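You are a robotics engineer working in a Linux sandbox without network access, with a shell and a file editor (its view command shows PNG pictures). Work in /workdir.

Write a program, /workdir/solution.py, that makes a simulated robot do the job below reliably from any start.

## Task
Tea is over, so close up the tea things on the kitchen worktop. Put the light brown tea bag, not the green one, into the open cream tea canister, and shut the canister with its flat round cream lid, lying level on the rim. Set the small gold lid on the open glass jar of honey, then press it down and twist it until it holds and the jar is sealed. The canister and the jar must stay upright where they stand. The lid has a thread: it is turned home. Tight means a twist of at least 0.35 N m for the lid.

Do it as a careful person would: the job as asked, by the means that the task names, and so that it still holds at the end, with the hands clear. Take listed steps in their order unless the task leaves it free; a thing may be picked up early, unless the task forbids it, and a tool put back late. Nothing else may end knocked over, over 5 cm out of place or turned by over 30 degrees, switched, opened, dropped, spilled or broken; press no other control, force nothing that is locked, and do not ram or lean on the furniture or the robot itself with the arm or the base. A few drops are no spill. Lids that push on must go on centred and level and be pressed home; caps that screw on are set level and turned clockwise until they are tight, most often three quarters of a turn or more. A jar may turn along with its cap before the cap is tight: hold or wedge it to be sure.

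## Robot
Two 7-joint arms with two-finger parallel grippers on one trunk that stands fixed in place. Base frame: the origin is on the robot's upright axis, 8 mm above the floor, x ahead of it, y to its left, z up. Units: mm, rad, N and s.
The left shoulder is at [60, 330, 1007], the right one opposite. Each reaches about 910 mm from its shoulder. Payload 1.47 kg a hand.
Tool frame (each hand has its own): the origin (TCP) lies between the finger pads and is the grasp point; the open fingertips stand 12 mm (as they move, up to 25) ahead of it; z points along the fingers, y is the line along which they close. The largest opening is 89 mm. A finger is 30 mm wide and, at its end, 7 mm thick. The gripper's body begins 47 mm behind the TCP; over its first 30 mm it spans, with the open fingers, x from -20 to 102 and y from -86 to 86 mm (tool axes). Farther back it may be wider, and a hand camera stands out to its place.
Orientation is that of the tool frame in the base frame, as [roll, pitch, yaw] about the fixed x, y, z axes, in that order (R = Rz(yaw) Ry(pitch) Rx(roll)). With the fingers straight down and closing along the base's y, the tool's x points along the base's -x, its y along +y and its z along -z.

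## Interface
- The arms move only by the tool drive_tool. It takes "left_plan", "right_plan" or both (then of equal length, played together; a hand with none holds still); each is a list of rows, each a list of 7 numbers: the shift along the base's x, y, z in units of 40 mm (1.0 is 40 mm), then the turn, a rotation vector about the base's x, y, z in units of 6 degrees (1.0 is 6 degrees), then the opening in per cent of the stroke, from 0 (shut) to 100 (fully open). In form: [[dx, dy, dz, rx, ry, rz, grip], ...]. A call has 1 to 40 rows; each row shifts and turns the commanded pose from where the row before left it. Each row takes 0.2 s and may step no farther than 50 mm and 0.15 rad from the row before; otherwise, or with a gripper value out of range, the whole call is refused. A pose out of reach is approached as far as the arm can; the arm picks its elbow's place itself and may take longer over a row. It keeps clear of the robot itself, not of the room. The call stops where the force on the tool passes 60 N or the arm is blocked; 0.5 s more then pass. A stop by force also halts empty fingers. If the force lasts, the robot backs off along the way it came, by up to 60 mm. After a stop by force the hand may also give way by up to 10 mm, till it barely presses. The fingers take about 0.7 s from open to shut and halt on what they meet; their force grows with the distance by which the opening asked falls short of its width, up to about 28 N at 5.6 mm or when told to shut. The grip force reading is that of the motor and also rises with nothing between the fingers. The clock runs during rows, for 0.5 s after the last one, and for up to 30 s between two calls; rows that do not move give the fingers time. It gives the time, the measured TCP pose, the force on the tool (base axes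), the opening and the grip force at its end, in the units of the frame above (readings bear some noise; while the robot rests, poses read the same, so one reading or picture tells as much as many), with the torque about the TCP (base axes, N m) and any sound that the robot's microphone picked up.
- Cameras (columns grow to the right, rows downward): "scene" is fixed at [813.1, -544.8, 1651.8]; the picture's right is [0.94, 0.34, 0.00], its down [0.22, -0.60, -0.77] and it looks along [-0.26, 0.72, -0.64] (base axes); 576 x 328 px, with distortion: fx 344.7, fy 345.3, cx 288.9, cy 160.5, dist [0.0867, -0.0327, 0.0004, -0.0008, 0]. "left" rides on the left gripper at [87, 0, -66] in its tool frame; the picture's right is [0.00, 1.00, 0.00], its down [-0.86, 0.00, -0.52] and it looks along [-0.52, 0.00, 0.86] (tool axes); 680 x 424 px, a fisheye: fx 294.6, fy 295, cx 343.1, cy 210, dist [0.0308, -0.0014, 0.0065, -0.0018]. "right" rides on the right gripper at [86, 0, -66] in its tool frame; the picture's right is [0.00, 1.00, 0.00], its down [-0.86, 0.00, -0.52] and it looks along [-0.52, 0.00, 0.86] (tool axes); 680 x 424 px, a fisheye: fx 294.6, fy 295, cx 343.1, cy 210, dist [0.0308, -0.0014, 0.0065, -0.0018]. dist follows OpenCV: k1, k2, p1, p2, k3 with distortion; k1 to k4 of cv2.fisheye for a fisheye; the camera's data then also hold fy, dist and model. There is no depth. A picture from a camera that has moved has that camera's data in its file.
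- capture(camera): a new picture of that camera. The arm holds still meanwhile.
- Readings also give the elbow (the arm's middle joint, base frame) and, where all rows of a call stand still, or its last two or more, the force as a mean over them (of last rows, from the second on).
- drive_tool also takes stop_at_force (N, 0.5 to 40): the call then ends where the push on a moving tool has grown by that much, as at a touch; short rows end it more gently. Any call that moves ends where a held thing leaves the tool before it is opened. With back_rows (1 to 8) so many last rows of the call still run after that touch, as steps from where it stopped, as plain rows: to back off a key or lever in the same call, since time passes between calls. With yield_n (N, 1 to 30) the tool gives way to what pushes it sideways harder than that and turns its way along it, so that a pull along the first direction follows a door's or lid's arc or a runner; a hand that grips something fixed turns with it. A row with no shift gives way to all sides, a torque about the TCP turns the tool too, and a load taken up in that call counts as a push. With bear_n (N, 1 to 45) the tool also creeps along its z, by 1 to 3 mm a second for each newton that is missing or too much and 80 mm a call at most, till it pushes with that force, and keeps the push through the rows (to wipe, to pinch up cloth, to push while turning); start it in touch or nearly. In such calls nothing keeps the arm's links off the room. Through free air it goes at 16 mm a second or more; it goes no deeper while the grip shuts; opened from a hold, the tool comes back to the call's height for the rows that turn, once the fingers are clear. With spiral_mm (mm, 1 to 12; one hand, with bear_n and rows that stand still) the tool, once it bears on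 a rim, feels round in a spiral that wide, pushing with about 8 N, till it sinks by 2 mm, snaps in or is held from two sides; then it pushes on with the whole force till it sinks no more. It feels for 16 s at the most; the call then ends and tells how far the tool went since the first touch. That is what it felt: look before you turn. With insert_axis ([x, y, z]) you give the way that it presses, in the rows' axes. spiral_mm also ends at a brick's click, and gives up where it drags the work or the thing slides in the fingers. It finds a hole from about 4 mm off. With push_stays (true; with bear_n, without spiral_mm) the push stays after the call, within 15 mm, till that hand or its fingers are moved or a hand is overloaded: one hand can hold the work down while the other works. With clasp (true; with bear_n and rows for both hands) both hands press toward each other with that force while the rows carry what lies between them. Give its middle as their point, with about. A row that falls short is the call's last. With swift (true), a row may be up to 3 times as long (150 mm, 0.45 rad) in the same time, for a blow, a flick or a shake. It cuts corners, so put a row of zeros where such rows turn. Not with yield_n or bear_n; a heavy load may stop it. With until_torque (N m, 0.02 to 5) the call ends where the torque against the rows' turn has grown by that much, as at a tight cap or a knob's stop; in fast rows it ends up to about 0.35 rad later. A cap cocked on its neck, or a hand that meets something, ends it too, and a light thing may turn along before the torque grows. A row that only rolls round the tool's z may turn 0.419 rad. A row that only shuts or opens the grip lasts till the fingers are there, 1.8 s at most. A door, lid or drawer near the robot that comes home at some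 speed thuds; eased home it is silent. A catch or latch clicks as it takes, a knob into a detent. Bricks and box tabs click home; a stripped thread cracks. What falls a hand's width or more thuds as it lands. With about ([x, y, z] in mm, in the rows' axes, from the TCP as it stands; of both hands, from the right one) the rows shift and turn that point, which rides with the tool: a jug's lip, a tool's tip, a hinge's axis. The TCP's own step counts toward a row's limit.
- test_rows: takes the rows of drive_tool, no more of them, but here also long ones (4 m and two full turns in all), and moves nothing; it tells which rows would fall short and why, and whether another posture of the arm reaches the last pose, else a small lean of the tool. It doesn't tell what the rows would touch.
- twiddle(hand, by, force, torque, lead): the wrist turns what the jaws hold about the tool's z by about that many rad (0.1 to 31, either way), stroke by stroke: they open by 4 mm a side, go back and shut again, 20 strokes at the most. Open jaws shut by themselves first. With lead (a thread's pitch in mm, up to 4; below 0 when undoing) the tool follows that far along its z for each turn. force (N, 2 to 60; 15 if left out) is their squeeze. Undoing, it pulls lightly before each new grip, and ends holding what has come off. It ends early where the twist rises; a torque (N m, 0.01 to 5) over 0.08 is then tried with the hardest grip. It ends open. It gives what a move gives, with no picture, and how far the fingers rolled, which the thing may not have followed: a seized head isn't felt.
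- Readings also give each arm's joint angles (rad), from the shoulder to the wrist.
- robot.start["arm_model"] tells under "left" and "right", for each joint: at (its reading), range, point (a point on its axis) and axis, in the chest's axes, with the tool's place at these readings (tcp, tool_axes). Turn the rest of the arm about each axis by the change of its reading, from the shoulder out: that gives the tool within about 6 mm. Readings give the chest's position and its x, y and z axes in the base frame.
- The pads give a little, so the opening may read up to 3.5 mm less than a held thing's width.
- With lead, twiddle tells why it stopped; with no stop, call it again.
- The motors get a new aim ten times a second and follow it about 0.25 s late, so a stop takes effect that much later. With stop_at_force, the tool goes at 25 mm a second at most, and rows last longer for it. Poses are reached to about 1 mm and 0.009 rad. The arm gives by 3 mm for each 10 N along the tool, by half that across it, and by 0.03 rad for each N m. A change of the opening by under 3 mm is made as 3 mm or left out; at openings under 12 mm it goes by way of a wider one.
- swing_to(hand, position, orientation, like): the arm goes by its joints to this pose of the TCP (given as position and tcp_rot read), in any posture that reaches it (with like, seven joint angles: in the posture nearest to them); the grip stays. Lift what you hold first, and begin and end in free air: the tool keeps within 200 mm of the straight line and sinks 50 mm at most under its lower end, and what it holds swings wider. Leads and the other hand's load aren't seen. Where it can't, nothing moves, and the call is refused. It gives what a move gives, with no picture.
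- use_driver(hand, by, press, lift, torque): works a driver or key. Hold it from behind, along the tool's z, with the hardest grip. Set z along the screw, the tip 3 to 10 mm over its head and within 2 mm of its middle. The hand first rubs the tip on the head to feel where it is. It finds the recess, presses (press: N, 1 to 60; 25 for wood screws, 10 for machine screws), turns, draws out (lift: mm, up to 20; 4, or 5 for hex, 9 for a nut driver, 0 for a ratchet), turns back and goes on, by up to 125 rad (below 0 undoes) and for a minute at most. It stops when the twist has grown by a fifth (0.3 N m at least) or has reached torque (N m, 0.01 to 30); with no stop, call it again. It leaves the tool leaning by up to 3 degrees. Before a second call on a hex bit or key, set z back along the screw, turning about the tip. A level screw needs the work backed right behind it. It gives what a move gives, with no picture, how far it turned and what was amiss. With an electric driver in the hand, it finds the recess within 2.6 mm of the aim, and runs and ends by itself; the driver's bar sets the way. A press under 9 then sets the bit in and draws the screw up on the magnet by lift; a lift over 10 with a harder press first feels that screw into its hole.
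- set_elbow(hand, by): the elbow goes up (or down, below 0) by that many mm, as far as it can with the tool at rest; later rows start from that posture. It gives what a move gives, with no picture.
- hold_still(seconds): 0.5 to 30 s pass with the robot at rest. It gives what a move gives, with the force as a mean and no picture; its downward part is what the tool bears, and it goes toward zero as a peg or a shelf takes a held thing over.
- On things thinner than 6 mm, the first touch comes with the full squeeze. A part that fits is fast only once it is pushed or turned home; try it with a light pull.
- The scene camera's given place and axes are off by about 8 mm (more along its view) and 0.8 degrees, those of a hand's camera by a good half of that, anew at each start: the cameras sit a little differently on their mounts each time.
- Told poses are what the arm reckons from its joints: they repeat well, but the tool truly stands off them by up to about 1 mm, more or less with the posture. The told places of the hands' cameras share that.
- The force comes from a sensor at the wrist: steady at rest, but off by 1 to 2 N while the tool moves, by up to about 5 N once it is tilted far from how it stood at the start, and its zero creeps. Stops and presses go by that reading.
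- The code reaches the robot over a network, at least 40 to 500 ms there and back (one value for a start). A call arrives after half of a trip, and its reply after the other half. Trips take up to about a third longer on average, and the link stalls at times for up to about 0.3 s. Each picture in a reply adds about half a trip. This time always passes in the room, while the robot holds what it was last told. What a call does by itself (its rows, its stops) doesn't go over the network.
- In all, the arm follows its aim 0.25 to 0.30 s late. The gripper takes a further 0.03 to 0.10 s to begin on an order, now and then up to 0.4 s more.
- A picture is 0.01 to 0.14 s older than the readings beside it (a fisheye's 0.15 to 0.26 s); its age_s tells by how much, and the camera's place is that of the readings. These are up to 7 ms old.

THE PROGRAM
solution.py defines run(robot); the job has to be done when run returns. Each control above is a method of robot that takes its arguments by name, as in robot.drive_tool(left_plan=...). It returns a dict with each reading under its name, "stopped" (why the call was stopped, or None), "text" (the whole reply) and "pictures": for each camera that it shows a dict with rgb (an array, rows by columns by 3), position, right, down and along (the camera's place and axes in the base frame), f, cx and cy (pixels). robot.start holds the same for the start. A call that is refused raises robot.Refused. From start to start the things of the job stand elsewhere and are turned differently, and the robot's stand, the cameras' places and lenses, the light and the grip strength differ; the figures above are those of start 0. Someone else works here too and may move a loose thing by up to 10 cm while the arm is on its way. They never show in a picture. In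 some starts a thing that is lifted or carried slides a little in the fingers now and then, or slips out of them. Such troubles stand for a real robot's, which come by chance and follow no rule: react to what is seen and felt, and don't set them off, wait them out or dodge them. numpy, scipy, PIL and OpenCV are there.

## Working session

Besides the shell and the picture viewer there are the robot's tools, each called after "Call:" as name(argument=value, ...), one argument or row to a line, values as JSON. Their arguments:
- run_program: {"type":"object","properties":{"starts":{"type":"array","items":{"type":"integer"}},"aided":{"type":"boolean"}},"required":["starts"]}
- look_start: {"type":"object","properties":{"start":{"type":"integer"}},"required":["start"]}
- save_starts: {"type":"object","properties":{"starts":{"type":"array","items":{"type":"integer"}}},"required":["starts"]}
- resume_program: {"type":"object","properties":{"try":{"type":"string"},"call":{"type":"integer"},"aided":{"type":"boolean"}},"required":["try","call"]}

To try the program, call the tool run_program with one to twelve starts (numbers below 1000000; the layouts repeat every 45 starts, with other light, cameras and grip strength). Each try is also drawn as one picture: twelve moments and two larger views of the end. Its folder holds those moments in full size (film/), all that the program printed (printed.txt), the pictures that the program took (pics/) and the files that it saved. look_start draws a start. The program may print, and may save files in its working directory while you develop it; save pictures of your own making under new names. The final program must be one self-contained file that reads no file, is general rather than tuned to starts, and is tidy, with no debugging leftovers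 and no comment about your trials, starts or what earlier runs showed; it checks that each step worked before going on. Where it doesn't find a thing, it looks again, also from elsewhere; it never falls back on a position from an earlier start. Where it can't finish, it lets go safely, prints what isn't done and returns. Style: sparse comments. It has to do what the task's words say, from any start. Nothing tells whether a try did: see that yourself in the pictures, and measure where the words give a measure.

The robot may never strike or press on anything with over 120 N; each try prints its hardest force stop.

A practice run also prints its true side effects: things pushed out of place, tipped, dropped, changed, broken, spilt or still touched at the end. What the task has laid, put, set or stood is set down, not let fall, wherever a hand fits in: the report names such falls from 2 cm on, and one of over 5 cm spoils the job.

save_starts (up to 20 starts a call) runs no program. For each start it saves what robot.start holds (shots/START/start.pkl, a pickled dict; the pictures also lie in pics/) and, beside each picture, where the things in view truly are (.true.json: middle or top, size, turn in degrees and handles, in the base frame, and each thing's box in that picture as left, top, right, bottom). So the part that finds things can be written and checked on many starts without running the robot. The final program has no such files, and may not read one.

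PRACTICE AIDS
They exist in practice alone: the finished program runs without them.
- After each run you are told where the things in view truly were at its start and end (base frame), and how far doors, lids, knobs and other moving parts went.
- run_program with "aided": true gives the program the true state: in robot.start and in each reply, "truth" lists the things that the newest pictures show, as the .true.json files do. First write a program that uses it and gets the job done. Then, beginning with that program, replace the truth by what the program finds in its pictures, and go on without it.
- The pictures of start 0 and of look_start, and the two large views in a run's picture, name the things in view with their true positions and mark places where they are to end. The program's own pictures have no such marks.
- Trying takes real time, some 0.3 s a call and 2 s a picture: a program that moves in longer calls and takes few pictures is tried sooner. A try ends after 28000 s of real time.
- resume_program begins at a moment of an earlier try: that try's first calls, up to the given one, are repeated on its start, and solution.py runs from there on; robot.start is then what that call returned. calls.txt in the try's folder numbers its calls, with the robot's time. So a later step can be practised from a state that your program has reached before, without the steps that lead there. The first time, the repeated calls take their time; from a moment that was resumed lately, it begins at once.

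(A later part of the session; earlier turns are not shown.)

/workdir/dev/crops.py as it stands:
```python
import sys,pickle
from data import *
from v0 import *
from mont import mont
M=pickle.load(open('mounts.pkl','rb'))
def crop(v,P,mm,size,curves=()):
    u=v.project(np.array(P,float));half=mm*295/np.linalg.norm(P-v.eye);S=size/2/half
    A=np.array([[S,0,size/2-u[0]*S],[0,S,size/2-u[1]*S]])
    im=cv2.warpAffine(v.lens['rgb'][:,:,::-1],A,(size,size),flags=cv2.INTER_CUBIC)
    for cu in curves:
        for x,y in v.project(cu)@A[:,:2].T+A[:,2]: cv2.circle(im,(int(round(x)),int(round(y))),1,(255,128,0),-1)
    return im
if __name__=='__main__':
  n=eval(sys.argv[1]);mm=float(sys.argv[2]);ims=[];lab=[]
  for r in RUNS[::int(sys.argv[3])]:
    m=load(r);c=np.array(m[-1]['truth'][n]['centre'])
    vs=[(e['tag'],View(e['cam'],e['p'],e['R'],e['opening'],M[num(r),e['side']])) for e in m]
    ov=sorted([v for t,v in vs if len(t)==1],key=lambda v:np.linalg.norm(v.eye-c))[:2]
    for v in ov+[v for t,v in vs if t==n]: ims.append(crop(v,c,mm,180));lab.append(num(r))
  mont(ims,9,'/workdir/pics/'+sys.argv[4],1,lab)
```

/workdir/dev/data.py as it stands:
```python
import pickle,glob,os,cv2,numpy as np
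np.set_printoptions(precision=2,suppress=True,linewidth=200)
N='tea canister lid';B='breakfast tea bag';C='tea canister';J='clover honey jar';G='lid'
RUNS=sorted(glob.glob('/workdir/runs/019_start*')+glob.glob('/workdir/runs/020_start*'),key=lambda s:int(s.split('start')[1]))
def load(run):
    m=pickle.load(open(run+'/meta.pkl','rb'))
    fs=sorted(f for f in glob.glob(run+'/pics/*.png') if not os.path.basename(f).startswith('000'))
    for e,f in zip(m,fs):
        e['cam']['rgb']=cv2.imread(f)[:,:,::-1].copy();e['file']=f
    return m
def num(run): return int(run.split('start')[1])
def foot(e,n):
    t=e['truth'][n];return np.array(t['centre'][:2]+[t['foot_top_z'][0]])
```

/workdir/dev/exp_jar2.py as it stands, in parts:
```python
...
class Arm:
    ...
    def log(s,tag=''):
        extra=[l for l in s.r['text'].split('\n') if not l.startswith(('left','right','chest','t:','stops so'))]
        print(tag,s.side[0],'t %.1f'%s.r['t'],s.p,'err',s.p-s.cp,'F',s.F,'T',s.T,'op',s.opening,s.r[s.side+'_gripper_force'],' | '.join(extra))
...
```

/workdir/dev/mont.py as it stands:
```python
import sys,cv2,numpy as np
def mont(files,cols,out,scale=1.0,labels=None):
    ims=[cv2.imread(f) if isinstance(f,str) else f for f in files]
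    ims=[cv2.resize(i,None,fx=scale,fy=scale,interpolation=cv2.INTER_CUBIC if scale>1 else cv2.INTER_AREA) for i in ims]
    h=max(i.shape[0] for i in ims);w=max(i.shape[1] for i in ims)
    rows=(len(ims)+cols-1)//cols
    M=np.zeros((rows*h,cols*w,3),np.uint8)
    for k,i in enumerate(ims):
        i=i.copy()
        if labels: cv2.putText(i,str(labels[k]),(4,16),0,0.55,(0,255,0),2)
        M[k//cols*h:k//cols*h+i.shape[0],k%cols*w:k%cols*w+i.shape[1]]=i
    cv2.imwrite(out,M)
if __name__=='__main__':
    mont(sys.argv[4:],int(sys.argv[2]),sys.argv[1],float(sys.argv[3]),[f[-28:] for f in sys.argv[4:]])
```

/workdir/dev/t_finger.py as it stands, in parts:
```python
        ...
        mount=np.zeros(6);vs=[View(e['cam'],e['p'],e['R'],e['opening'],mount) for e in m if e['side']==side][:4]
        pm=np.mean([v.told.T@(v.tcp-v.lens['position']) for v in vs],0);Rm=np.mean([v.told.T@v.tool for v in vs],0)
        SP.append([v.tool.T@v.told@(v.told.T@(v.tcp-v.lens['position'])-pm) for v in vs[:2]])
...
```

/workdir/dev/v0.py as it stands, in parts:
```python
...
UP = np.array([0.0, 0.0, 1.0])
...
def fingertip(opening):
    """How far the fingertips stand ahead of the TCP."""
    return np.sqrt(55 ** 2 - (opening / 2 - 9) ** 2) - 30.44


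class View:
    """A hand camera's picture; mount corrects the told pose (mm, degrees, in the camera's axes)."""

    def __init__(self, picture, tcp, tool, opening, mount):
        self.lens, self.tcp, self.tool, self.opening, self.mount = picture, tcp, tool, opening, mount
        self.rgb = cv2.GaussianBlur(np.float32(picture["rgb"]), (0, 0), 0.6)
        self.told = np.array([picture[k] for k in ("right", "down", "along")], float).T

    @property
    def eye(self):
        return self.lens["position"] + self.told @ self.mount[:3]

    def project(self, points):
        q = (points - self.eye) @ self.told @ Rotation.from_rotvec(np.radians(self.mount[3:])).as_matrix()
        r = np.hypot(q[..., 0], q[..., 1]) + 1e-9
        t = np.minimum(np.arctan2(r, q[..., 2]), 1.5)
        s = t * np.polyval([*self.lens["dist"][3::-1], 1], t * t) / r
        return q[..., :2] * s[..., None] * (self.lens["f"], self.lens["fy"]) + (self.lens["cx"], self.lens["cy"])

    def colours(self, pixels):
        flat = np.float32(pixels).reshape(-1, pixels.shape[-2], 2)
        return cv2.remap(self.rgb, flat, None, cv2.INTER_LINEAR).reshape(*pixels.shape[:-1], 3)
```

View /workdir/pics/m1.png

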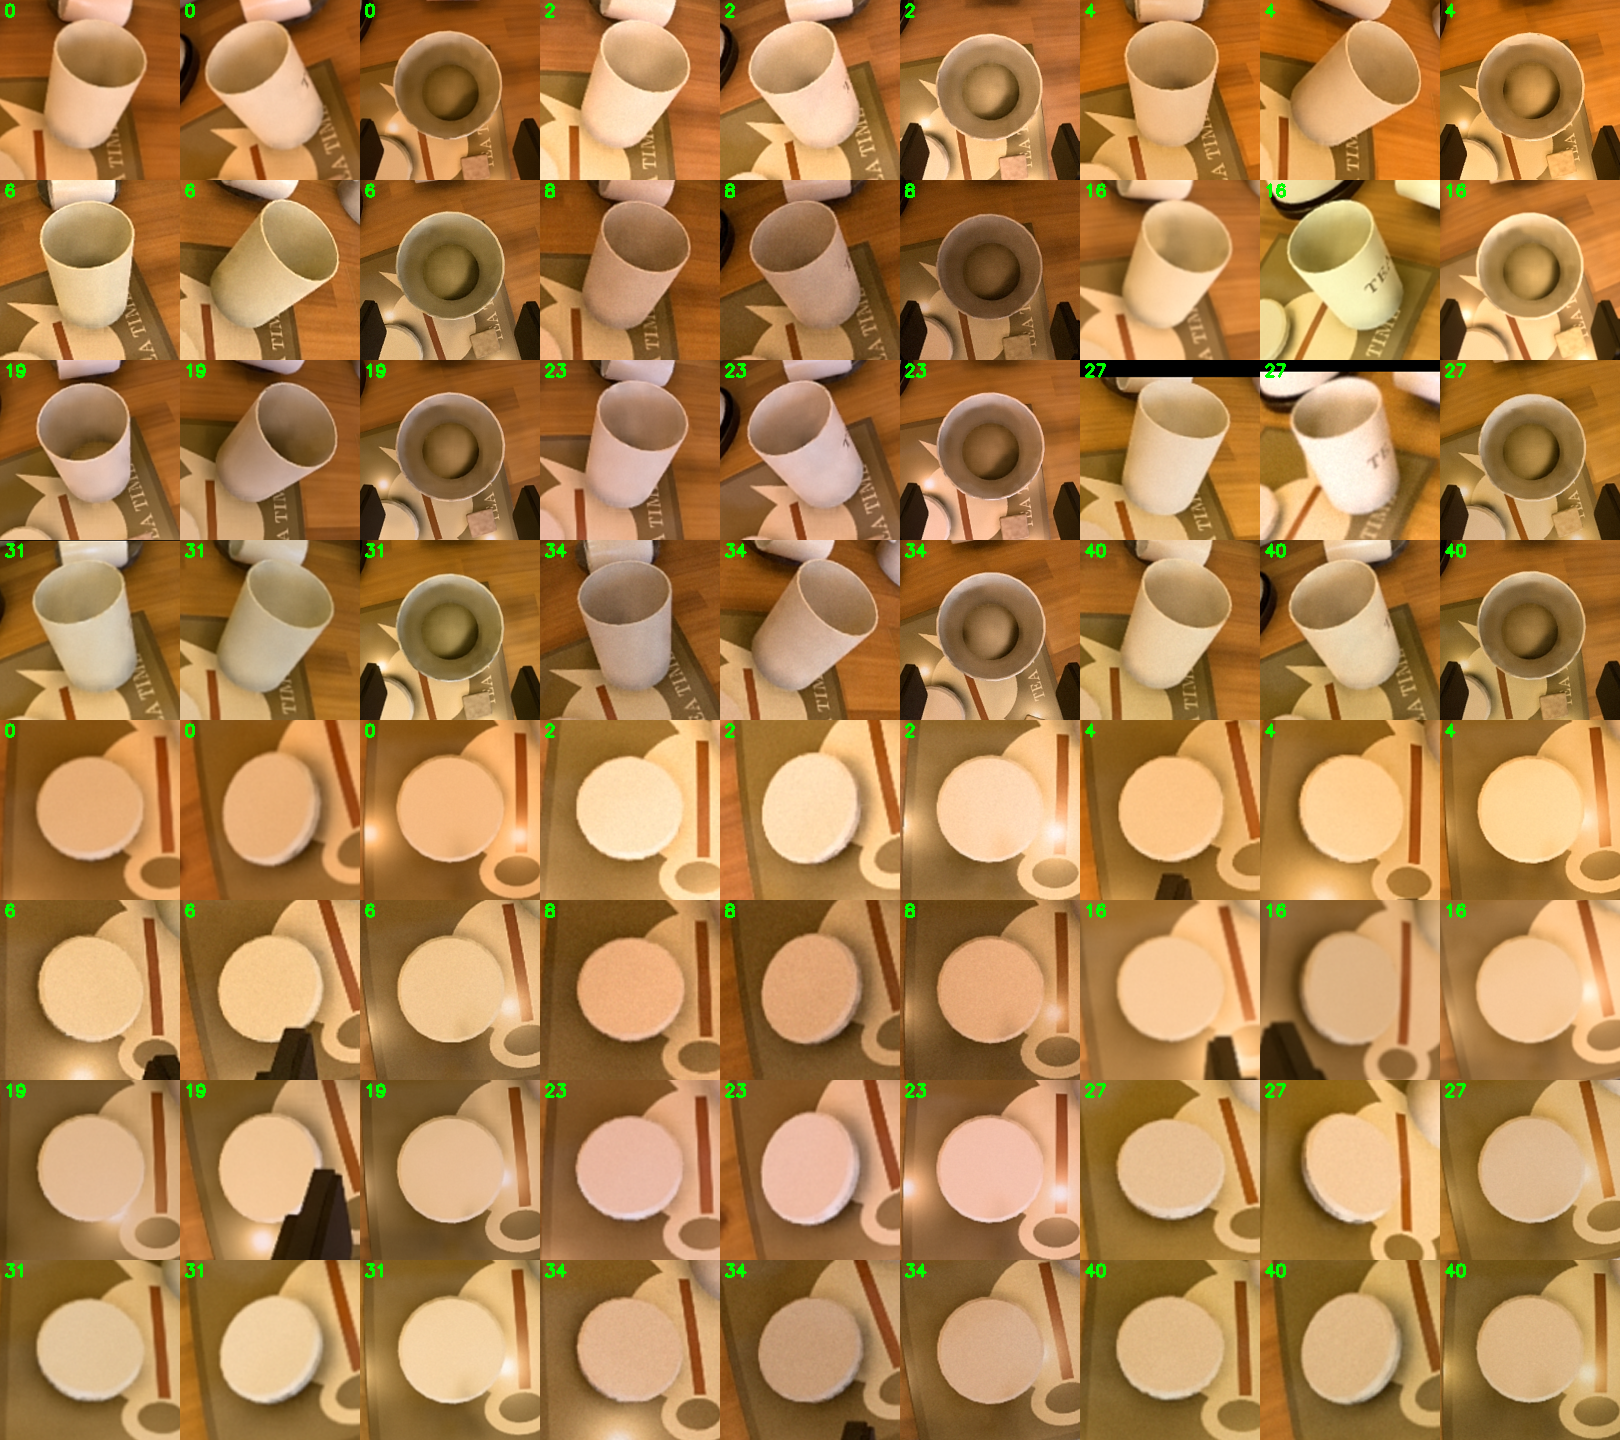

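View /workdir/pics/m3.png

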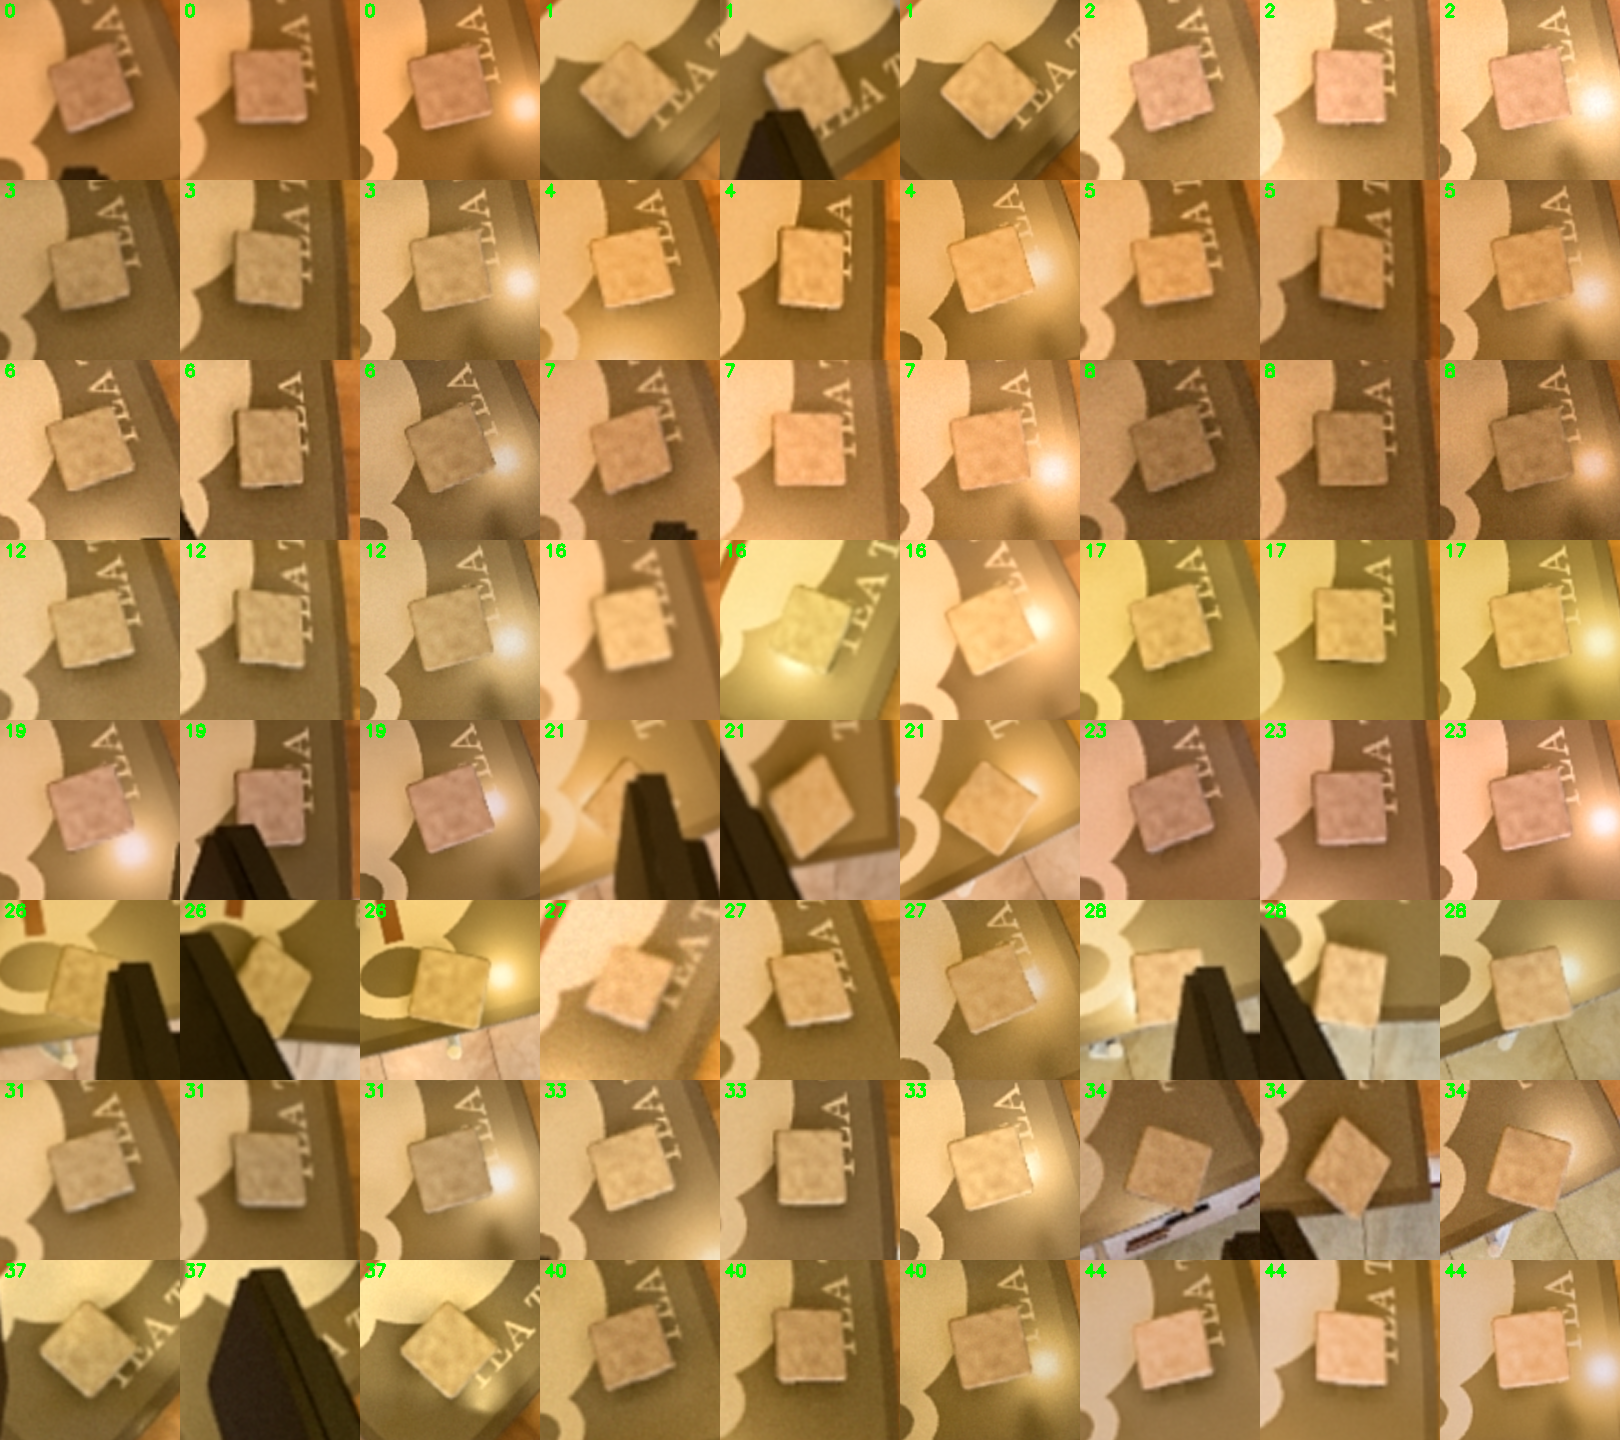

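```bash
cd /workdir/dev; cat > t.py <<'EOF'
from crops import *
a=np.linspace(0,2*np.pi,72,endpoint=False);ring=np.c_[np.cos(a),np.sin(a),0*a]
D=[(num(r),load(r)) for r in RUNS];ims=[];lab=[]
for n,rr,hh in (J,(20,38),(-5,120)),(C,(38,54),(-5,145)),(N,(38,54),(-5,40)),(G,(20,36),(-5,30)):
    rs=np.arange(*rr,.25);hs=np.linspace(*hh,126);S=np.zeros((2,len(hs),len(rs)));k=0
    for s,m in D:
        for e in m:
            if n not in e['truth']:continue
            c=foot(e,n);v=View(e['cam'],e['p'],e['R'],e['opening'],M[s,e['side']]);u=v.project(c+UP*hh[1]*.7);d=v.eye-c
            if not(100<u[0]<580 and 50<u[1]<230 and .25<np.hypot(*d[:2])/d[2]<.8):continue
            P=c+rs[None,:,None,None]*ring+hs[:,None,None,None]*UP
            g=np.log(v.colours(v.project(P+ring*.5))[...,1]+20)-np.log(v.colours(v.project(P-ring*.5))[...,1]+20)
            near=ring@d>0;S[0]+=g[...,near].mean(-1);S[1]+=g[...,~near].mean(-1);k+=1
    for i,T in enumerate([S[0],S[1],S.mean(0)]):
        T=T/k;im=cv2.applyColorMap(np.uint8(np.clip(128+T/np.abs(T).max()*127,0,255)),cv2.COLORMAP_JET)[::-1];im=cv2.resize(im,(260,500))
        for r in range(rr[0],rr[1],2):cv2.putText(im,str(r),(int((r-rr[0])/(rr[1]-rr[0])*260)-6,495),0,.35,(0,0,0))
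        for h in range(0,hh[1],10):cv2.putText(im,'-'+str(h),(0,int(503-(h-hh[0])/(hh[1]-hh[0])*500)),0,.35,(0,0,0))
        ims.append(im);lab.append(n[-8:]+' nfa'[i+1])
        for f in np.argmin,np.argmax:
            j=np.unravel_index(f(T),T.shape);print(n,'nfa'[i],k,'h %.1f r %.2f %.3f'%(hs[j[0]],rs[j[1]],T[j]),end=' | ')
        print()
mont(ims,6,'../pics/m1.png',1,lab)
EOF
time python3 t.py
```

```text
clover honey jar n 42 h 95.0 r 28.25 -0.159 | clover honey jar n 42 h 96.0 r 24.00 0.147 | 
clover honey jar f 42 h 97.0 r 28.75 -0.024 | clover honey jar f 42 h 54.0 r 32.25 0.081 | 
clover honey jar a 42 h 96.0 r 28.75 -0.088 | clover honey jar a 42 h 59.0 r 29.50 0.088 | 
tea canister n 72 h 134.2 r 48.25 -0.090 | tea canister n 72 h 134.2 r 45.00 0.151 | 
tea canister f 72 h 135.4 r 47.50 -0.128 | tea canister f 72 h 134.2 r 44.75 0.020 | 
tea canister a 72 h 134.2 r 48.50 -0.109 | tea canister a 72 h 134.2 r 44.75 0.085 | 
tea canister lid n 61 h 10.5 r 48.75 -0.125 | tea canister lid n 61 h 4.4 r 53.75 0.018 | 
tea canister lid f 61 h 20.9 r 50.00 -0.110 | tea canister lid f 61 h 26.0 r 53.75 0.003 | 
tea canister lid a 61 h 20.6 r 50.00 -0.109 | tea canister lid a 61 h 21.6 r 43.50 0.003 | 
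lid n 48 h 14.9 r 28.50 -0.090 | lid n 48 h 0.6 r 35.75 0.015 | 
lid f 48 h 14.9 r 28.75 -0.062 | lid f 48 h 18.5 r 35.75 0.008 | 
lid a 48 h 15.2 r 28.75 -0.076 | lid a 48 h 13.2 r 35.75 0.007 | 
real	0m16.085s
user	0m14.926s
sys	0m1.978s
```

View /workdir/pics/m1.png

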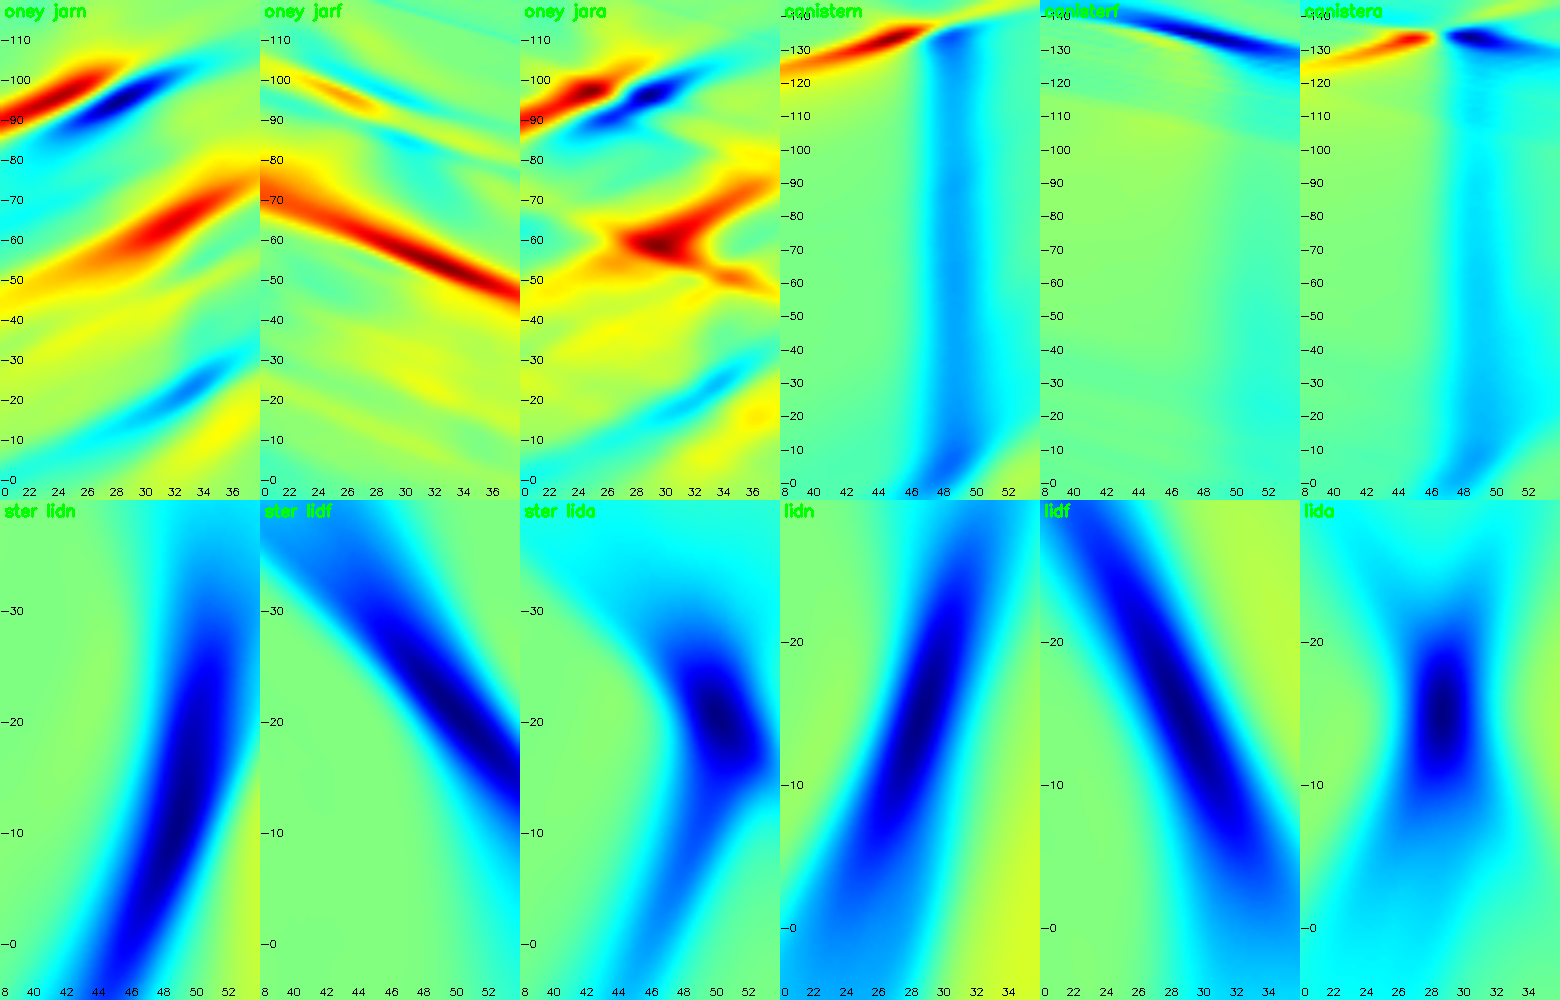

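```bash
cd /workdir/dev; cat > vision.py <<'EOF'
import cv2
import numpy as np
from scipy.optimize import least_squares
from scipy.spatial.transform import Rotation

UP = np.array([0.0, 0.0, 1.0])


def unit(v):
    return v / np.linalg.norm(v, axis=-1, keepdims=True)


def spin(degrees, axis=UP):
    return Rotation.from_rotvec(np.radians(degrees) * np.asarray(axis)).as_matrix()


def fingertip(opening):
    """How far the fingertips stand ahead of the TCP."""
    return np.sqrt(55 ** 2 - (opening / 2 - 9) ** 2) - 30.44


RING = np.array([spin(a)[:, 0] for a in range(0, 360, 5)])
SIDES = np.repeat(RING[::18], 15, axis=0)
SQUARE = 22.5 * SIDES + np.tile(np.linspace(-19, 19, 15), 4)[:, None] * np.cross(UP, SIDES)

# Edges that tell each thing: outline, outward normals, height over its foot, +1 where it is brighter inside.
EDGES = {
    "tea bag": [(SQUARE, SIDES, 5, 0)],
    "canister": [(48.2 * RING, RING, 134.7, 1), (44.9 * RING, RING, 134.7, -1)],
    "cream lid": [(49.8 * RING, RING, 21, 1)],
    "jar": [(28.6 * RING, RING, 96.5, 1), (24.1 * RING, RING, 96.5, -1)],
    "gold lid": [(28.7 * RING, RING, 15, 1)],
}


class View:
    """A hand camera's picture; mount corrects the told pose (mm, degrees, in the camera's axes)."""

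    def __init__(self, picture, tcp, tool, opening, mount):
        self.lens, self.tcp, self.tool, self.opening, self.mount = picture, tcp, tool, opening, mount
        self.rgb = cv2.GaussianBlur(np.float32(picture["rgb"]), (0, 0), 0.6)
        self.told = np.array([picture[k] for k in ("right", "down", "along")], float).T
        self.free = np.zeros(self.rgb.shape[:2], np.float32)
        cv2.circle(self.free[3:-60], (int(picture["cx"]), int(picture["cy"])), int(1.1 * picture["f"]), 1, -1)
        self.lit = self.free.copy()
        self.hide_fingers()

    def hide(self, points):
        cv2.fillConvexPoly(self.free, cv2.convexHull(np.int32(self.project(points))), 0)

    def hide_fingers(self):
        self.free = self.lit.copy()
        for side in (1, -1):
            for corners in ([(-2, 3), (9, 3), (15, -40), (-2, -40)], [(0, -26), (50, -45), (50, -60), (-15, -60)]):
                self.hide(self.tcp + np.array([(x, side * (self.opening / 2 + y), fingertip(self.opening) + z)
                                               for x in (-17, 17) for y, z in corners]) @ self.tool.T)

    @property
    def eye(self):
        return self.lens["position"] + self.told @ self.mount[:3]

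    def project(self, points):
        q = (points - self.eye) @ (self.told @ spin(1, self.mount[3:]))
        r = np.hypot(q[..., 0], q[..., 1]) + 1e-9
        t = np.minimum(np.arctan2(r, q[..., 2]), 1.5)
        s = t * np.polyval([*self.lens["dist"][3::-1], 1], t * t) / r
        return q[..., :2] * s[..., None] * (self.lens["f"], self.lens["fy"]) + (self.lens["cx"], self.lens["cy"])

    def sample(self, pixels):
        """Colours at a 2D array of pixels, and which of them show the room."""
        pixels = np.float32(pixels)
        return (cv2.remap(self.rgb, pixels, None, cv2.INTER_LINEAR),
                cv2.remap(self.free, pixels, None, cv2.INTER_NEAREST))


def plane(centre, reach, cell):
    steps = np.arange(-reach, reach + 0.1, cell)
    return centre + np.stack(np.meshgrid(steps, steps, 0), -1)[:, :, 0]


def match(view, grid, outline, normals, sign):
    """For each grid point, how well the picture's edges follow the outline around it, and the share in view."""
    cell = grid[0, 1, 0] - grid[0, 0, 0]
    rgb, free = view.sample(view.project(grid))
    image = cv2.GaussianBlur(np.log(rgb + 30), (0, 0), 0.7)
    slope = (cv2.Sobel(image, -1, 1, 0) + 1j * cv2.Sobel(image, -1, 0, 1)) / 8
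    single, double = slope[..., 1], (slope ** 2).mean(-1)
    half = int(np.abs(outline).max() / cell) + 2
    spots = tuple(np.rint(outline[:, 1::-1] / cell).astype(int).T + half)
    outward = normals[:, 0] + 1j * normals[:, 1]

    def along(field, weights):
        kernel = np.zeros((2 * half + 1,) * 2, np.complex64)
        np.add.at(kernel, spots, weights / len(outline))
        return sum(cv2.filter2D(np.float32(part(field)), -1, part(kernel).copy(), borderType=cv2.BORDER_CONSTANT)
                   for part in (np.real, np.imag))

    score = along(free * double / (np.abs(double) + 0.015 ** 2), outward ** 2)
    if sign:
        score = (score + along(free * single / (np.abs(single) + 0.015), -sign * outward)) / 2
    return score, along(free, 1)


def search(views, name, centre, reach, cell=2.0):
    """The likeliest places of a thing that stands at centre's height: (score, foot, yaw), best first."""
    grid = plane(centre, reach + 55, cell)
    yaws = np.arange(0, 90, 7.5) if name == "tea bag" else [0]
    scores = []
    for yaw in yaws:
        total, weight = 0, 1e-3
        for view in views:
            steep = unit(view.eye - grid)[..., 2] ** 4
            for outline, normals, height, sign in EDGES[name]:
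                score, seen = match(view, grid + height * UP, outline @ spin(yaw).T, normals @ spin(yaw).T, sign)
                total, weight = total + steep * seen * score, weight + steep * seen * np.maximum(seen, 0.8)
        scores.append(total / (weight + 0.02 * len(EDGES[name])))
    best, found = np.max(scores, 0), []
    for _ in range(6):
        i, j = np.unravel_index(best.argmax(), best.shape)
        found.append((best[i, j], grid[i, j], yaws[np.argmax([s[i, j] for s in scores])]))
        best[np.linalg.norm(grid - grid[i, j], axis=-1) < 25] = -1
    return found
EOF
cat > common.py <<'EOF'
import sys,pickle,time
from data import *
from vision import *
from mont import mont
from crops import crop,M
NAME={B:'tea bag',C:'canister',N:'cream lid',J:'jar',G:'gold lid'}
def views(r):
    m=load(r);return m,[View(e['cam'],e['p'],e['R'],e['opening'],M[num(r),e['side']]) for e in m]
EOF
cat > t.py <<'EOF'
from common import *
from multiprocessing import Pool
cv2.setNumThreads(1)
def job(r):
    m,vs=views(r);out='%2d '%num(r);t=time.time()
    for n in NAME:
        c=foot(m[-1],n)
        for f in search([v for e,v in zip(m,vs) if len(e['tag'])==1],NAME[n],np.array([700,0,c[2]+2]),650),search([v for e,v in zip(m,vs) if e['tag']==n],NAME[n],c+[5,5,1],130,1.5):
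            ok=[np.linalg.norm(x[1]-c)<8 for x in f]
            out+=' %.2f/%.2f'%(max([x[0] for x,o in zip(f,ok) if o]+[0]),max(x[0] for x,o in zip(f,ok) if not o))
        out+=' |'
    return out+' %.0f'%(time.time()-t)
print(*NAME.values())
for o in Pool(2).imap(job,RUNS):print(o)
EOF
time OMP_NUM_THREADS=1 python3 t.py
```

```text
tea bag canister cream lid jar gold lid
 0  0.70/0.55 0.69/0.55 | 0.47/0.22 0.63/0.31 | 0.88/0.49 0.86/0.48 | 0.41/0.25 0.56/0.28 | 0.79/0.42 0.77/0.34 | 10
 1  0.63/0.65 0.78/0.55 | 0.55/0.37 0.69/0.29 | 0.89/0.45 0.86/0.32 | 0.62/0.23 0.66/0.31 | 0.00/0.40 0.70/0.31 | 12
 2  0.67/0.52 0.63/0.53 | 0.49/0.30 0.64/0.29 | 0.87/0.49 0.78/0.41 | 0.52/0.26 0.62/0.26 | 0.88/0.40 0.79/0.34 | 10
 3  0.71/0.51 0.68/0.54 | 0.48/0.22 0.65/0.31 | 0.90/0.46 0.85/0.49 | 0.46/0.26 0.54/0.28 | 0.83/0.45 0.75/0.30 | 10
 4  0.73/0.48 0.66/0.59 | 0.57/0.23 0.66/0.28 | 0.89/0.43 0.80/0.51 | 0.55/0.25 0.58/0.29 | 0.86/0.45 0.86/0.45 | 10
 5  0.70/0.59 0.57/0.57 | 0.50/0.22 0.66/0.30 | 0.86/0.47 0.75/0.57 | 0.59/0.25 0.58/0.27 | 0.85/0.42 0.82/0.40 | 10
 6  0.67/0.49 0.58/0.55 | 0.55/0.27 0.73/0.29 | 0.87/0.46 0.81/0.47 | 0.50/0.26 0.53/0.25 | 0.86/0.60 0.88/0.45 | 11
 7  0.68/0.45 0.58/0.52 | 0.48/0.22 0.67/0.29 | 0.87/0.45 0.77/0.47 | 0.40/0.24 0.57/0.28 | 0.80/0.39 0.66/0.28 | 11
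 8  0.70/0.50 0.58/0.55 | 0.56/0.23 0.70/0.29 | 0.91/0.49 0.88/0.41 | 0.43/0.24 0.59/0.25 | 0.82/0.42 0.86/0.36 | 11
12  0.73/0.50 0.60/0.56 | 0.51/0.24 0.65/0.29 | 0.89/0.46 0.80/0.53 | 0.50/0.24 0.50/0.24 | 0.86/0.39 0.73/0.38 | 11
16  0.63/0.84 0.64/0.54 | 0.48/0.21 0.61/0.28 | 0.79/0.45 0.71/0.52 | 0.62/0.25 0.61/0.30 | 0.87/0.46 0.87/0.32 | 12
17  0.67/0.47 0.63/0.58 | 0.50/0.30 0.72/0.29 | 0.88/0.51 0.82/0.50 | 0.54/0.26 0.58/0.31 | 0.89/0.41 0.76/0.37 | 11
19  0.51/0.49 0.71/0.55 | 0.60/0.28 0.72/0.29 | 0.80/0.43 0.81/0.49 | 0.51/0.26 0.56/0.29 | 0.90/0.40 0.90/0.42 | 11
21  0.60/0.49 0.77/0.57 | 0.50/0.23 0.60/0.29 | 0.78/0.40 0.75/0.47 | 0.52/0.26 0.70/0.25 | 0.86/0.42 0.89/0.31 | 11
23  0.72/0.49 0.67/0.56 | 0.53/0.22 0.72/0.29 | 0.89/0.48 0.85/0.47 | 0.50/0.35 0.67/0.27 | 0.84/0.41 0.70/0.36 | 11
26  0.53/0.54 0.63/0.61 | 0.60/0.22 0.70/0.28 | 0.89/0.45 0.77/0.54 | 0.58/0.26 0.59/0.28 | 0.74/0.61 0.84/0.37 | 11
27  0.70/0.83 0.66/0.53 | 0.46/0.19 0.61/0.29 | 0.84/0.48 0.76/0.51 | 0.53/0.25 0.49/0.28 | 0.84/0.41 0.76/0.38 | 11
28  0.56/0.51 0.64/0.51 | 0.48/0.24 0.65/0.29 | 0.84/0.43 0.76/0.51 | 0.46/0.27 0.50/0.28 | 0.87/0.49 0.86/0.42 | 11
31  0.62/0.47 0.62/0.61 | 0.44/0.24 0.67/0.28 | 0.89/0.43 0.78/0.49 | 0.44/0.24 0.64/0.23 | 0.83/0.41 0.84/0.35 | 11
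33  0.68/0.45 0.62/0.54 | 0.52/0.21 0.67/0.30 | 0.86/0.47 0.77/0.47 | 0.43/0.27 0.60/0.33 | 0.86/0.38 0.84/0.43 | 11
34  0.71/0.46 0.60/0.55 | 0.50/0.21 0.66/0.28 | 0.85/0.46 0.71/0.47 | 0.54/0.25 0.58/0.27 | 0.87/0.44 0.85/0.43 | 11
37  0.67/0.56 0.67/0.62 | 0.55/0.39 0.69/0.30 | 0.88/0.47 0.89/0.29 | 0.61/0.24 0.67/0.28 | 0.00/0.41 0.89/0.53 | 14
40  0.67/0.49 0.61/0.55 | 0.50/0.21 0.71/0.30 | 0.89/0.50 0.79/0.48 | 0.44/0.25 0.65/0.29 | 0.84/0.45 0.78/0.36 | 12
44  0.73/0.46 0.71/0.58 | 0.44/0.25 0.64/0.29 | 0.88/0.41 0.85/0.50 | 0.56/0.27 0.60/0.26 | 0.82/0.35 0.73/0.31 | 12
real	2m17.710s
user	4m20.044s
sys	0m7.245s
```

```bash
cd /workdir/dev; cat > t.py <<'EOF'
from common import *
S={}
for r in RUNS:
    m,vs=views(r)
    for e,v in zip(m,vs):
        px=np.log(v.rgb[::4,::4][v.free[::4,::4]>0]+30);w=px[:,0]-px[:,2];ref=np.median(px[w>np.percentile(w,80)],0)
        for n,h,rad in (B,6,16),('mint tea bag',6,16),(N,26,35),(G,15,20),(J,58,20),(C,134,35):
            if n not in e['truth']:continue
            c=foot(e,n)
            if unit(v.eye-c)[2]<.6:continue
            rgb,free=v.sample(v.project(plane(c+UP*h,rad*.75,2)))
            if free.min()<1:continue
            l=np.log(rgb+30).reshape(-1,3);x=np.median(l,0)-ref
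            S.setdefault(n,[]).append([x[0]-x[1],x[2]-x[1],x[1],l[:,1].std(),num(r),ref[0]-ref[2]])
im=np.full((700,1400,3),255,np.uint8)
for (n,X),col in zip(sorted(S.items()),[(0,80,160),(0,0,0),(0,200,230),(0,200,0),(255,0,0),(255,0,255)]):
    X=np.array(X);print(n,len(X),col);print(np.percentile(X[:,:4],[0,2,50,98,100],axis=0).T)
    for x in X:
        cv2.circle(im,(int(550+x[0]*1100),int(600-x[1]*800)),2,col,-1);cv2.circle(im,(int(1250+x[0]*1100),int(400-x[2]*400)),2,col,-1)
cv2.imwrite('../pics/m1.png',im)
EOF
time OMP_NUM_THREADS=1 python3 t.py
```

```text
breakfast tea bag 141 (0, 80, 160)
[[-0.29 -0.25 -0.19 -0.13 -0.12]
 [ 0.22  0.26  0.42  0.7   0.88]
 [ 0.23  0.26  0.4   0.53  0.59]
 [ 0.01  0.02  0.03  0.04  0.04]]
clover honey jar 157 (0, 0, 0)
[[-0.15 -0.09  0.03  0.19  0.21]
 [-0.26 -0.19  0.18  0.53  0.71]
 [-0.63 -0.59 -0.4  -0.16  0.03]
 [ 0.02  0.03  0.17  0.36  0.39]]
lid 78 (0, 200, 230)
[[-0.2  -0.19 -0.13 -0.06 -0.05]
 [-0.22 -0.17 -0.    0.33  0.5 ]
 [ 0.19  0.19  0.33  0.49  0.54]
 [ 0.    0.    0.01  0.03  0.05]]
mint tea bag 3 (0, 200, 0)
[[-0.27 -0.27 -0.27 -0.23 -0.22]
 [ 0.21  0.21  0.22  0.41  0.42]
 [ 0.43  0.43  0.53  0.54  0.54]
 [ 0.01  0.01  0.01  0.02  0.02]]
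tea canister 113 (255, 0, 0)
[[-0.31 -0.28 -0.22 -0.16 -0.14]
 [ 0.2   0.21  0.45  0.84  0.94]
 [-0.07 -0.04  0.21  0.36  0.39]
 [ 0.04  0.05  0.11  0.23  0.23]]
tea canister lid 106 (255, 0, 255)
[[-0.39 -0.36 -0.25 -0.19 -0.18]
 [ 0.37  0.38  0.56  0.96  1.06]
 [ 0.41  0.43  0.55  0.68  0.71]
 [ 0.    0.    0.01  0.01  0.02]]
real	0m2.698s
user	0m2.558s
sys	0m0.119s
```

View /workdir/pics/m1.png

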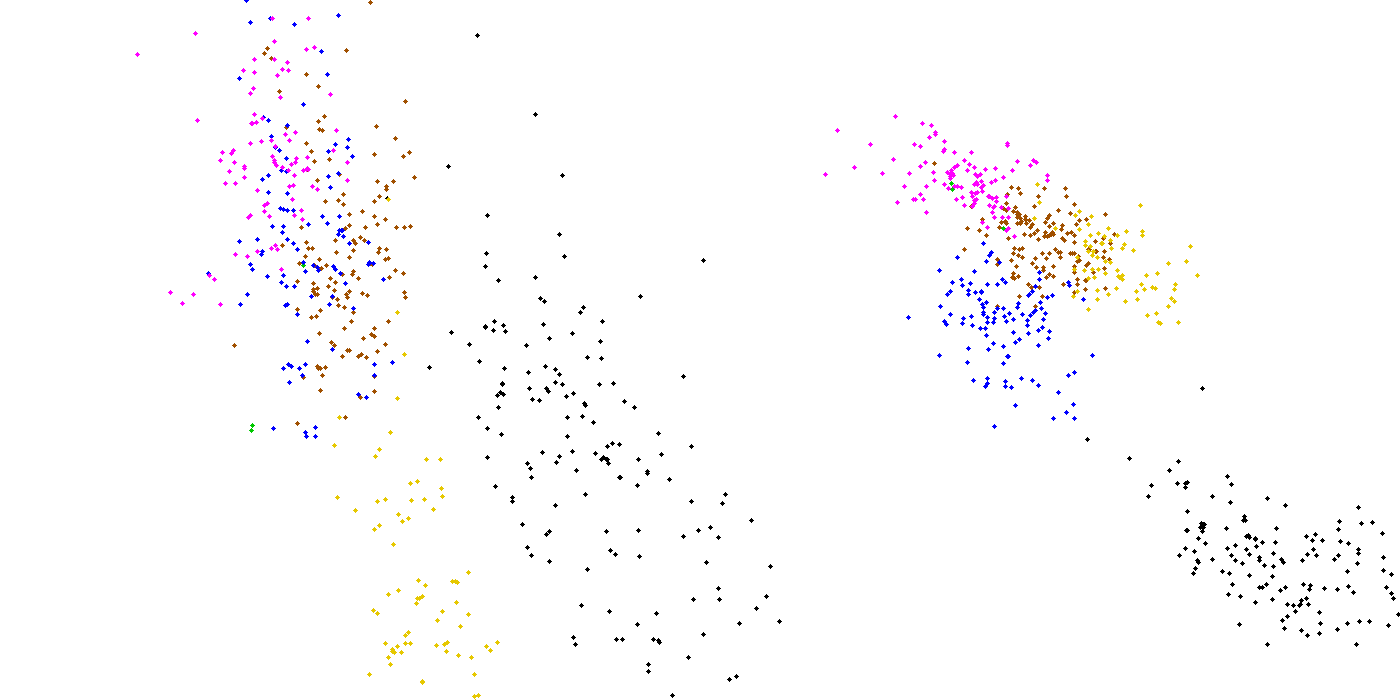

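```bash
cd /workdir/dev; cat > t.py <<'EOF'
from common import *
S={}
for r in RUNS:
    m,vs=views(r)
    for e,v in zip(m,vs):
        col={}
        for n,h,rad in (N,26,35),(B,6,16),('mint tea bag',6,14):
            if n not in m[-1]['truth']:continue
            c=foot(m[-1],n)
            rgb,free=v.sample(v.project(plane(c+UP*h,rad*.75,2)))
            if free.min()<1:continue
            col[n]=np.median(np.log(rgb+30).reshape(-1,3),0)
            if n!=N and N in col and col[N][1]>5:
                x=col[n]-col[N];S.setdefault(n,[]).append([x[0]-x[1],x[2]-x[1],x[1],num(r),np.exp(col[N][0])-30])
np.set_printoptions(precision=3)
for n,X in S.items():
    X=np.array(X);print(n,len(X));print(np.percentile(X,[0,2,10,50,90,98,100],axis=0).T);print(X[np.argsort(X[:,0])[[0,1,2,-3,-2,-1]]])
import json,glob
for k in range(45):
    T={}
    for f in glob.glob(f'../shots/{k}/pics/*.true.json'):
        d=json.load(open(f));d=d if isinstance(d,list) else d.get('things',d)
        for t in d:T[t['name']]=t
    if C in T:
        R=spin(T['small glass board']['yaw']) if 'small glass board' in T else np.eye(3)
        print(k,*[(np.rint((np.array(T[n]['centre'])-T[C]['centre'])@R)[:2].astype(int) if n in T else None) for n in (B,'mint tea bag',N,J,G)],end=' ;; ')
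EOF
time OMP_NUM_THREADS=1 python3 t.py
```

```text
breakfast tea bag 107
[[  0.005   0.01    0.038   0.07    0.111   0.15    0.161]
 [ -0.232  -0.223  -0.194  -0.137  -0.081  -0.03    0.01 ]
 [ -0.331  -0.324  -0.271  -0.172  -0.071  -0.048  -0.017]
 [  0.      0.      2.     16.     37.     44.     44.   ]
 [195.376 208.909 220.929 241.722 254.489 254.796 254.878]]
[[  0.005  -0.113  -0.329   8.    231.794]
 [  0.006  -0.122  -0.263   8.    239.166]
 [  0.009  -0.122  -0.307   8.    223.049]
 [  0.15   -0.077  -0.233   2.    254.316]
 [  0.155  -0.144  -0.16    1.    254.785]
 [  0.161  -0.073  -0.184   2.    254.329]]
mint tea bag 17
[[ -0.036  -0.034  -0.03   -0.001   0.044   0.047   0.048]
 [ -0.257  -0.247  -0.223  -0.178  -0.134  -0.103  -0.102]
 [ -0.168  -0.166  -0.157  -0.074  -0.01    0.004   0.006]
 [  0.      0.      1.8    16.     44.     44.     44.   ]
 [214.202 216.341 221.062 236.674 246.042 248.499 249.237]]
[[ -0.036  -0.154  -0.139   3.    214.202]
 [ -0.031  -0.168  -0.161   3.    227.23 ]
 [ -0.029  -0.172  -0.154   3.    243.269]
 [  0.043  -0.178  -0.054  44.    236.674]
 [  0.047  -0.196  -0.074  44.    236.601]
 [  0.048  -0.191  -0.058  44.    220.887]]
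0 [-127  -35] None [-115  118] [ -74 -345] None ;; 1 [-99  86] None [ 35 160] [-211 -140] [-388 -222] ;; 2 [-129  -26] None [-107  125] [-102 -245] None ;; 3 [-130  -18] None [-98 132] [-182 -268] None ;; 4 [-130  -16] None [-95 133] [ -33 -329] None ;; 5 [-131   -7] None [-87 139] [-105 -329] None ;; 6 [-128  -29] None [-109  123] [-112 -337] None ;; 7 [-128  -29] None [-109  123] [-127 -256] None ;; 8 [-128  -31] None [-111  121] [ -41 -333] None ;; 9 [-129  -25] None [-105  126] [ -61 -249] None ;; 10 [-132   -8] None [-88 139] [ -81 -238] None ;; 11 [-129  -25] None [-106  126] [-139 -343] None ;; 12 [-130  -20] None [-100  130] [-102 -271] None ;; 13 [-131  -19] None [-99 131] [-102 -242] None ;; 14 [-129  -27] None [-107  124] [ -80 -296] None ;; 15 [-129  -24] None [-104  127] [ -80 -338] None ;; 16 [-131  -10] None [-90 137] [-118 -239] None ;; 17 [-129  -27] None [-106  125] [-151 -405] None ;; 18 [-131   -9] None [-89 138] [-108 -333] None ;; 19 [-128  -29] None [-108  123] [-145 -383] None ;; 20 [-132   -7] None [-87 139] [-181 -249] None ;; 21 [-172  -30] None [-114  118] [  54 -252] None ;; 22 [-131  -12] None [-91 136] [-116 -336] None ;; 23 [-127  -34] None [-113  118] [  29 -341] None ;; 24 [-127  -35] None [-114  117] [ -18 -330] None ;; 25 [-131  -14] None [-94 134] [-180 -237] None ;; 26 [-175   50] None [-85 140] [-186 -331] None ;; 27 [-132   -8] None [-88 139] [-159 -288] None ;; 28 [-188    5] None [-101  130] [-168 -401] None ;; 29 [-131  -15] None [-94 134] [ -68 -340] None ;; 30 [-132   -4] None [-85 141] [ -31 -319] None ;; 31 [-127  -33] None [-112  120] [  48 -328] None ;; 32 [-129  -26] None [-106  125] [-134 -346] None ;; 33 [-128  -31] None [-111  121] [  72 -352] None ;; 34 [-181  -36] None [-113  118] [  -7 -319] None ;; 35 [-130  -15] None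 [-95 134] [  -4 -301] None ;; 36 [-130  -23] None [-104  128] [-156 -265] None ;; 37 [-103   81] None [ 27 162] [-185 -217] None ;; 38 [-129  -29] None [-110  123] [ -73 -320] None ;; 39 [-131  -16] None [-96 133] [-130 -345] None ;; 40 [-128  -30] None [-109  122] [  -3 -308] None ;; 41 [-132   -6] None [-85 140] [-163 -289] None ;; 42 [-126  -36] None [-115  117] [-116 -289] None ;; 43 [-130  -19] None [-98 131] [-159 -308] None ;; 44 [-131  -18] None [-98 131] [ -96 -284] None ;; 
real	0m2.521s
user	0m2.397s
sys	0m0.104s
```

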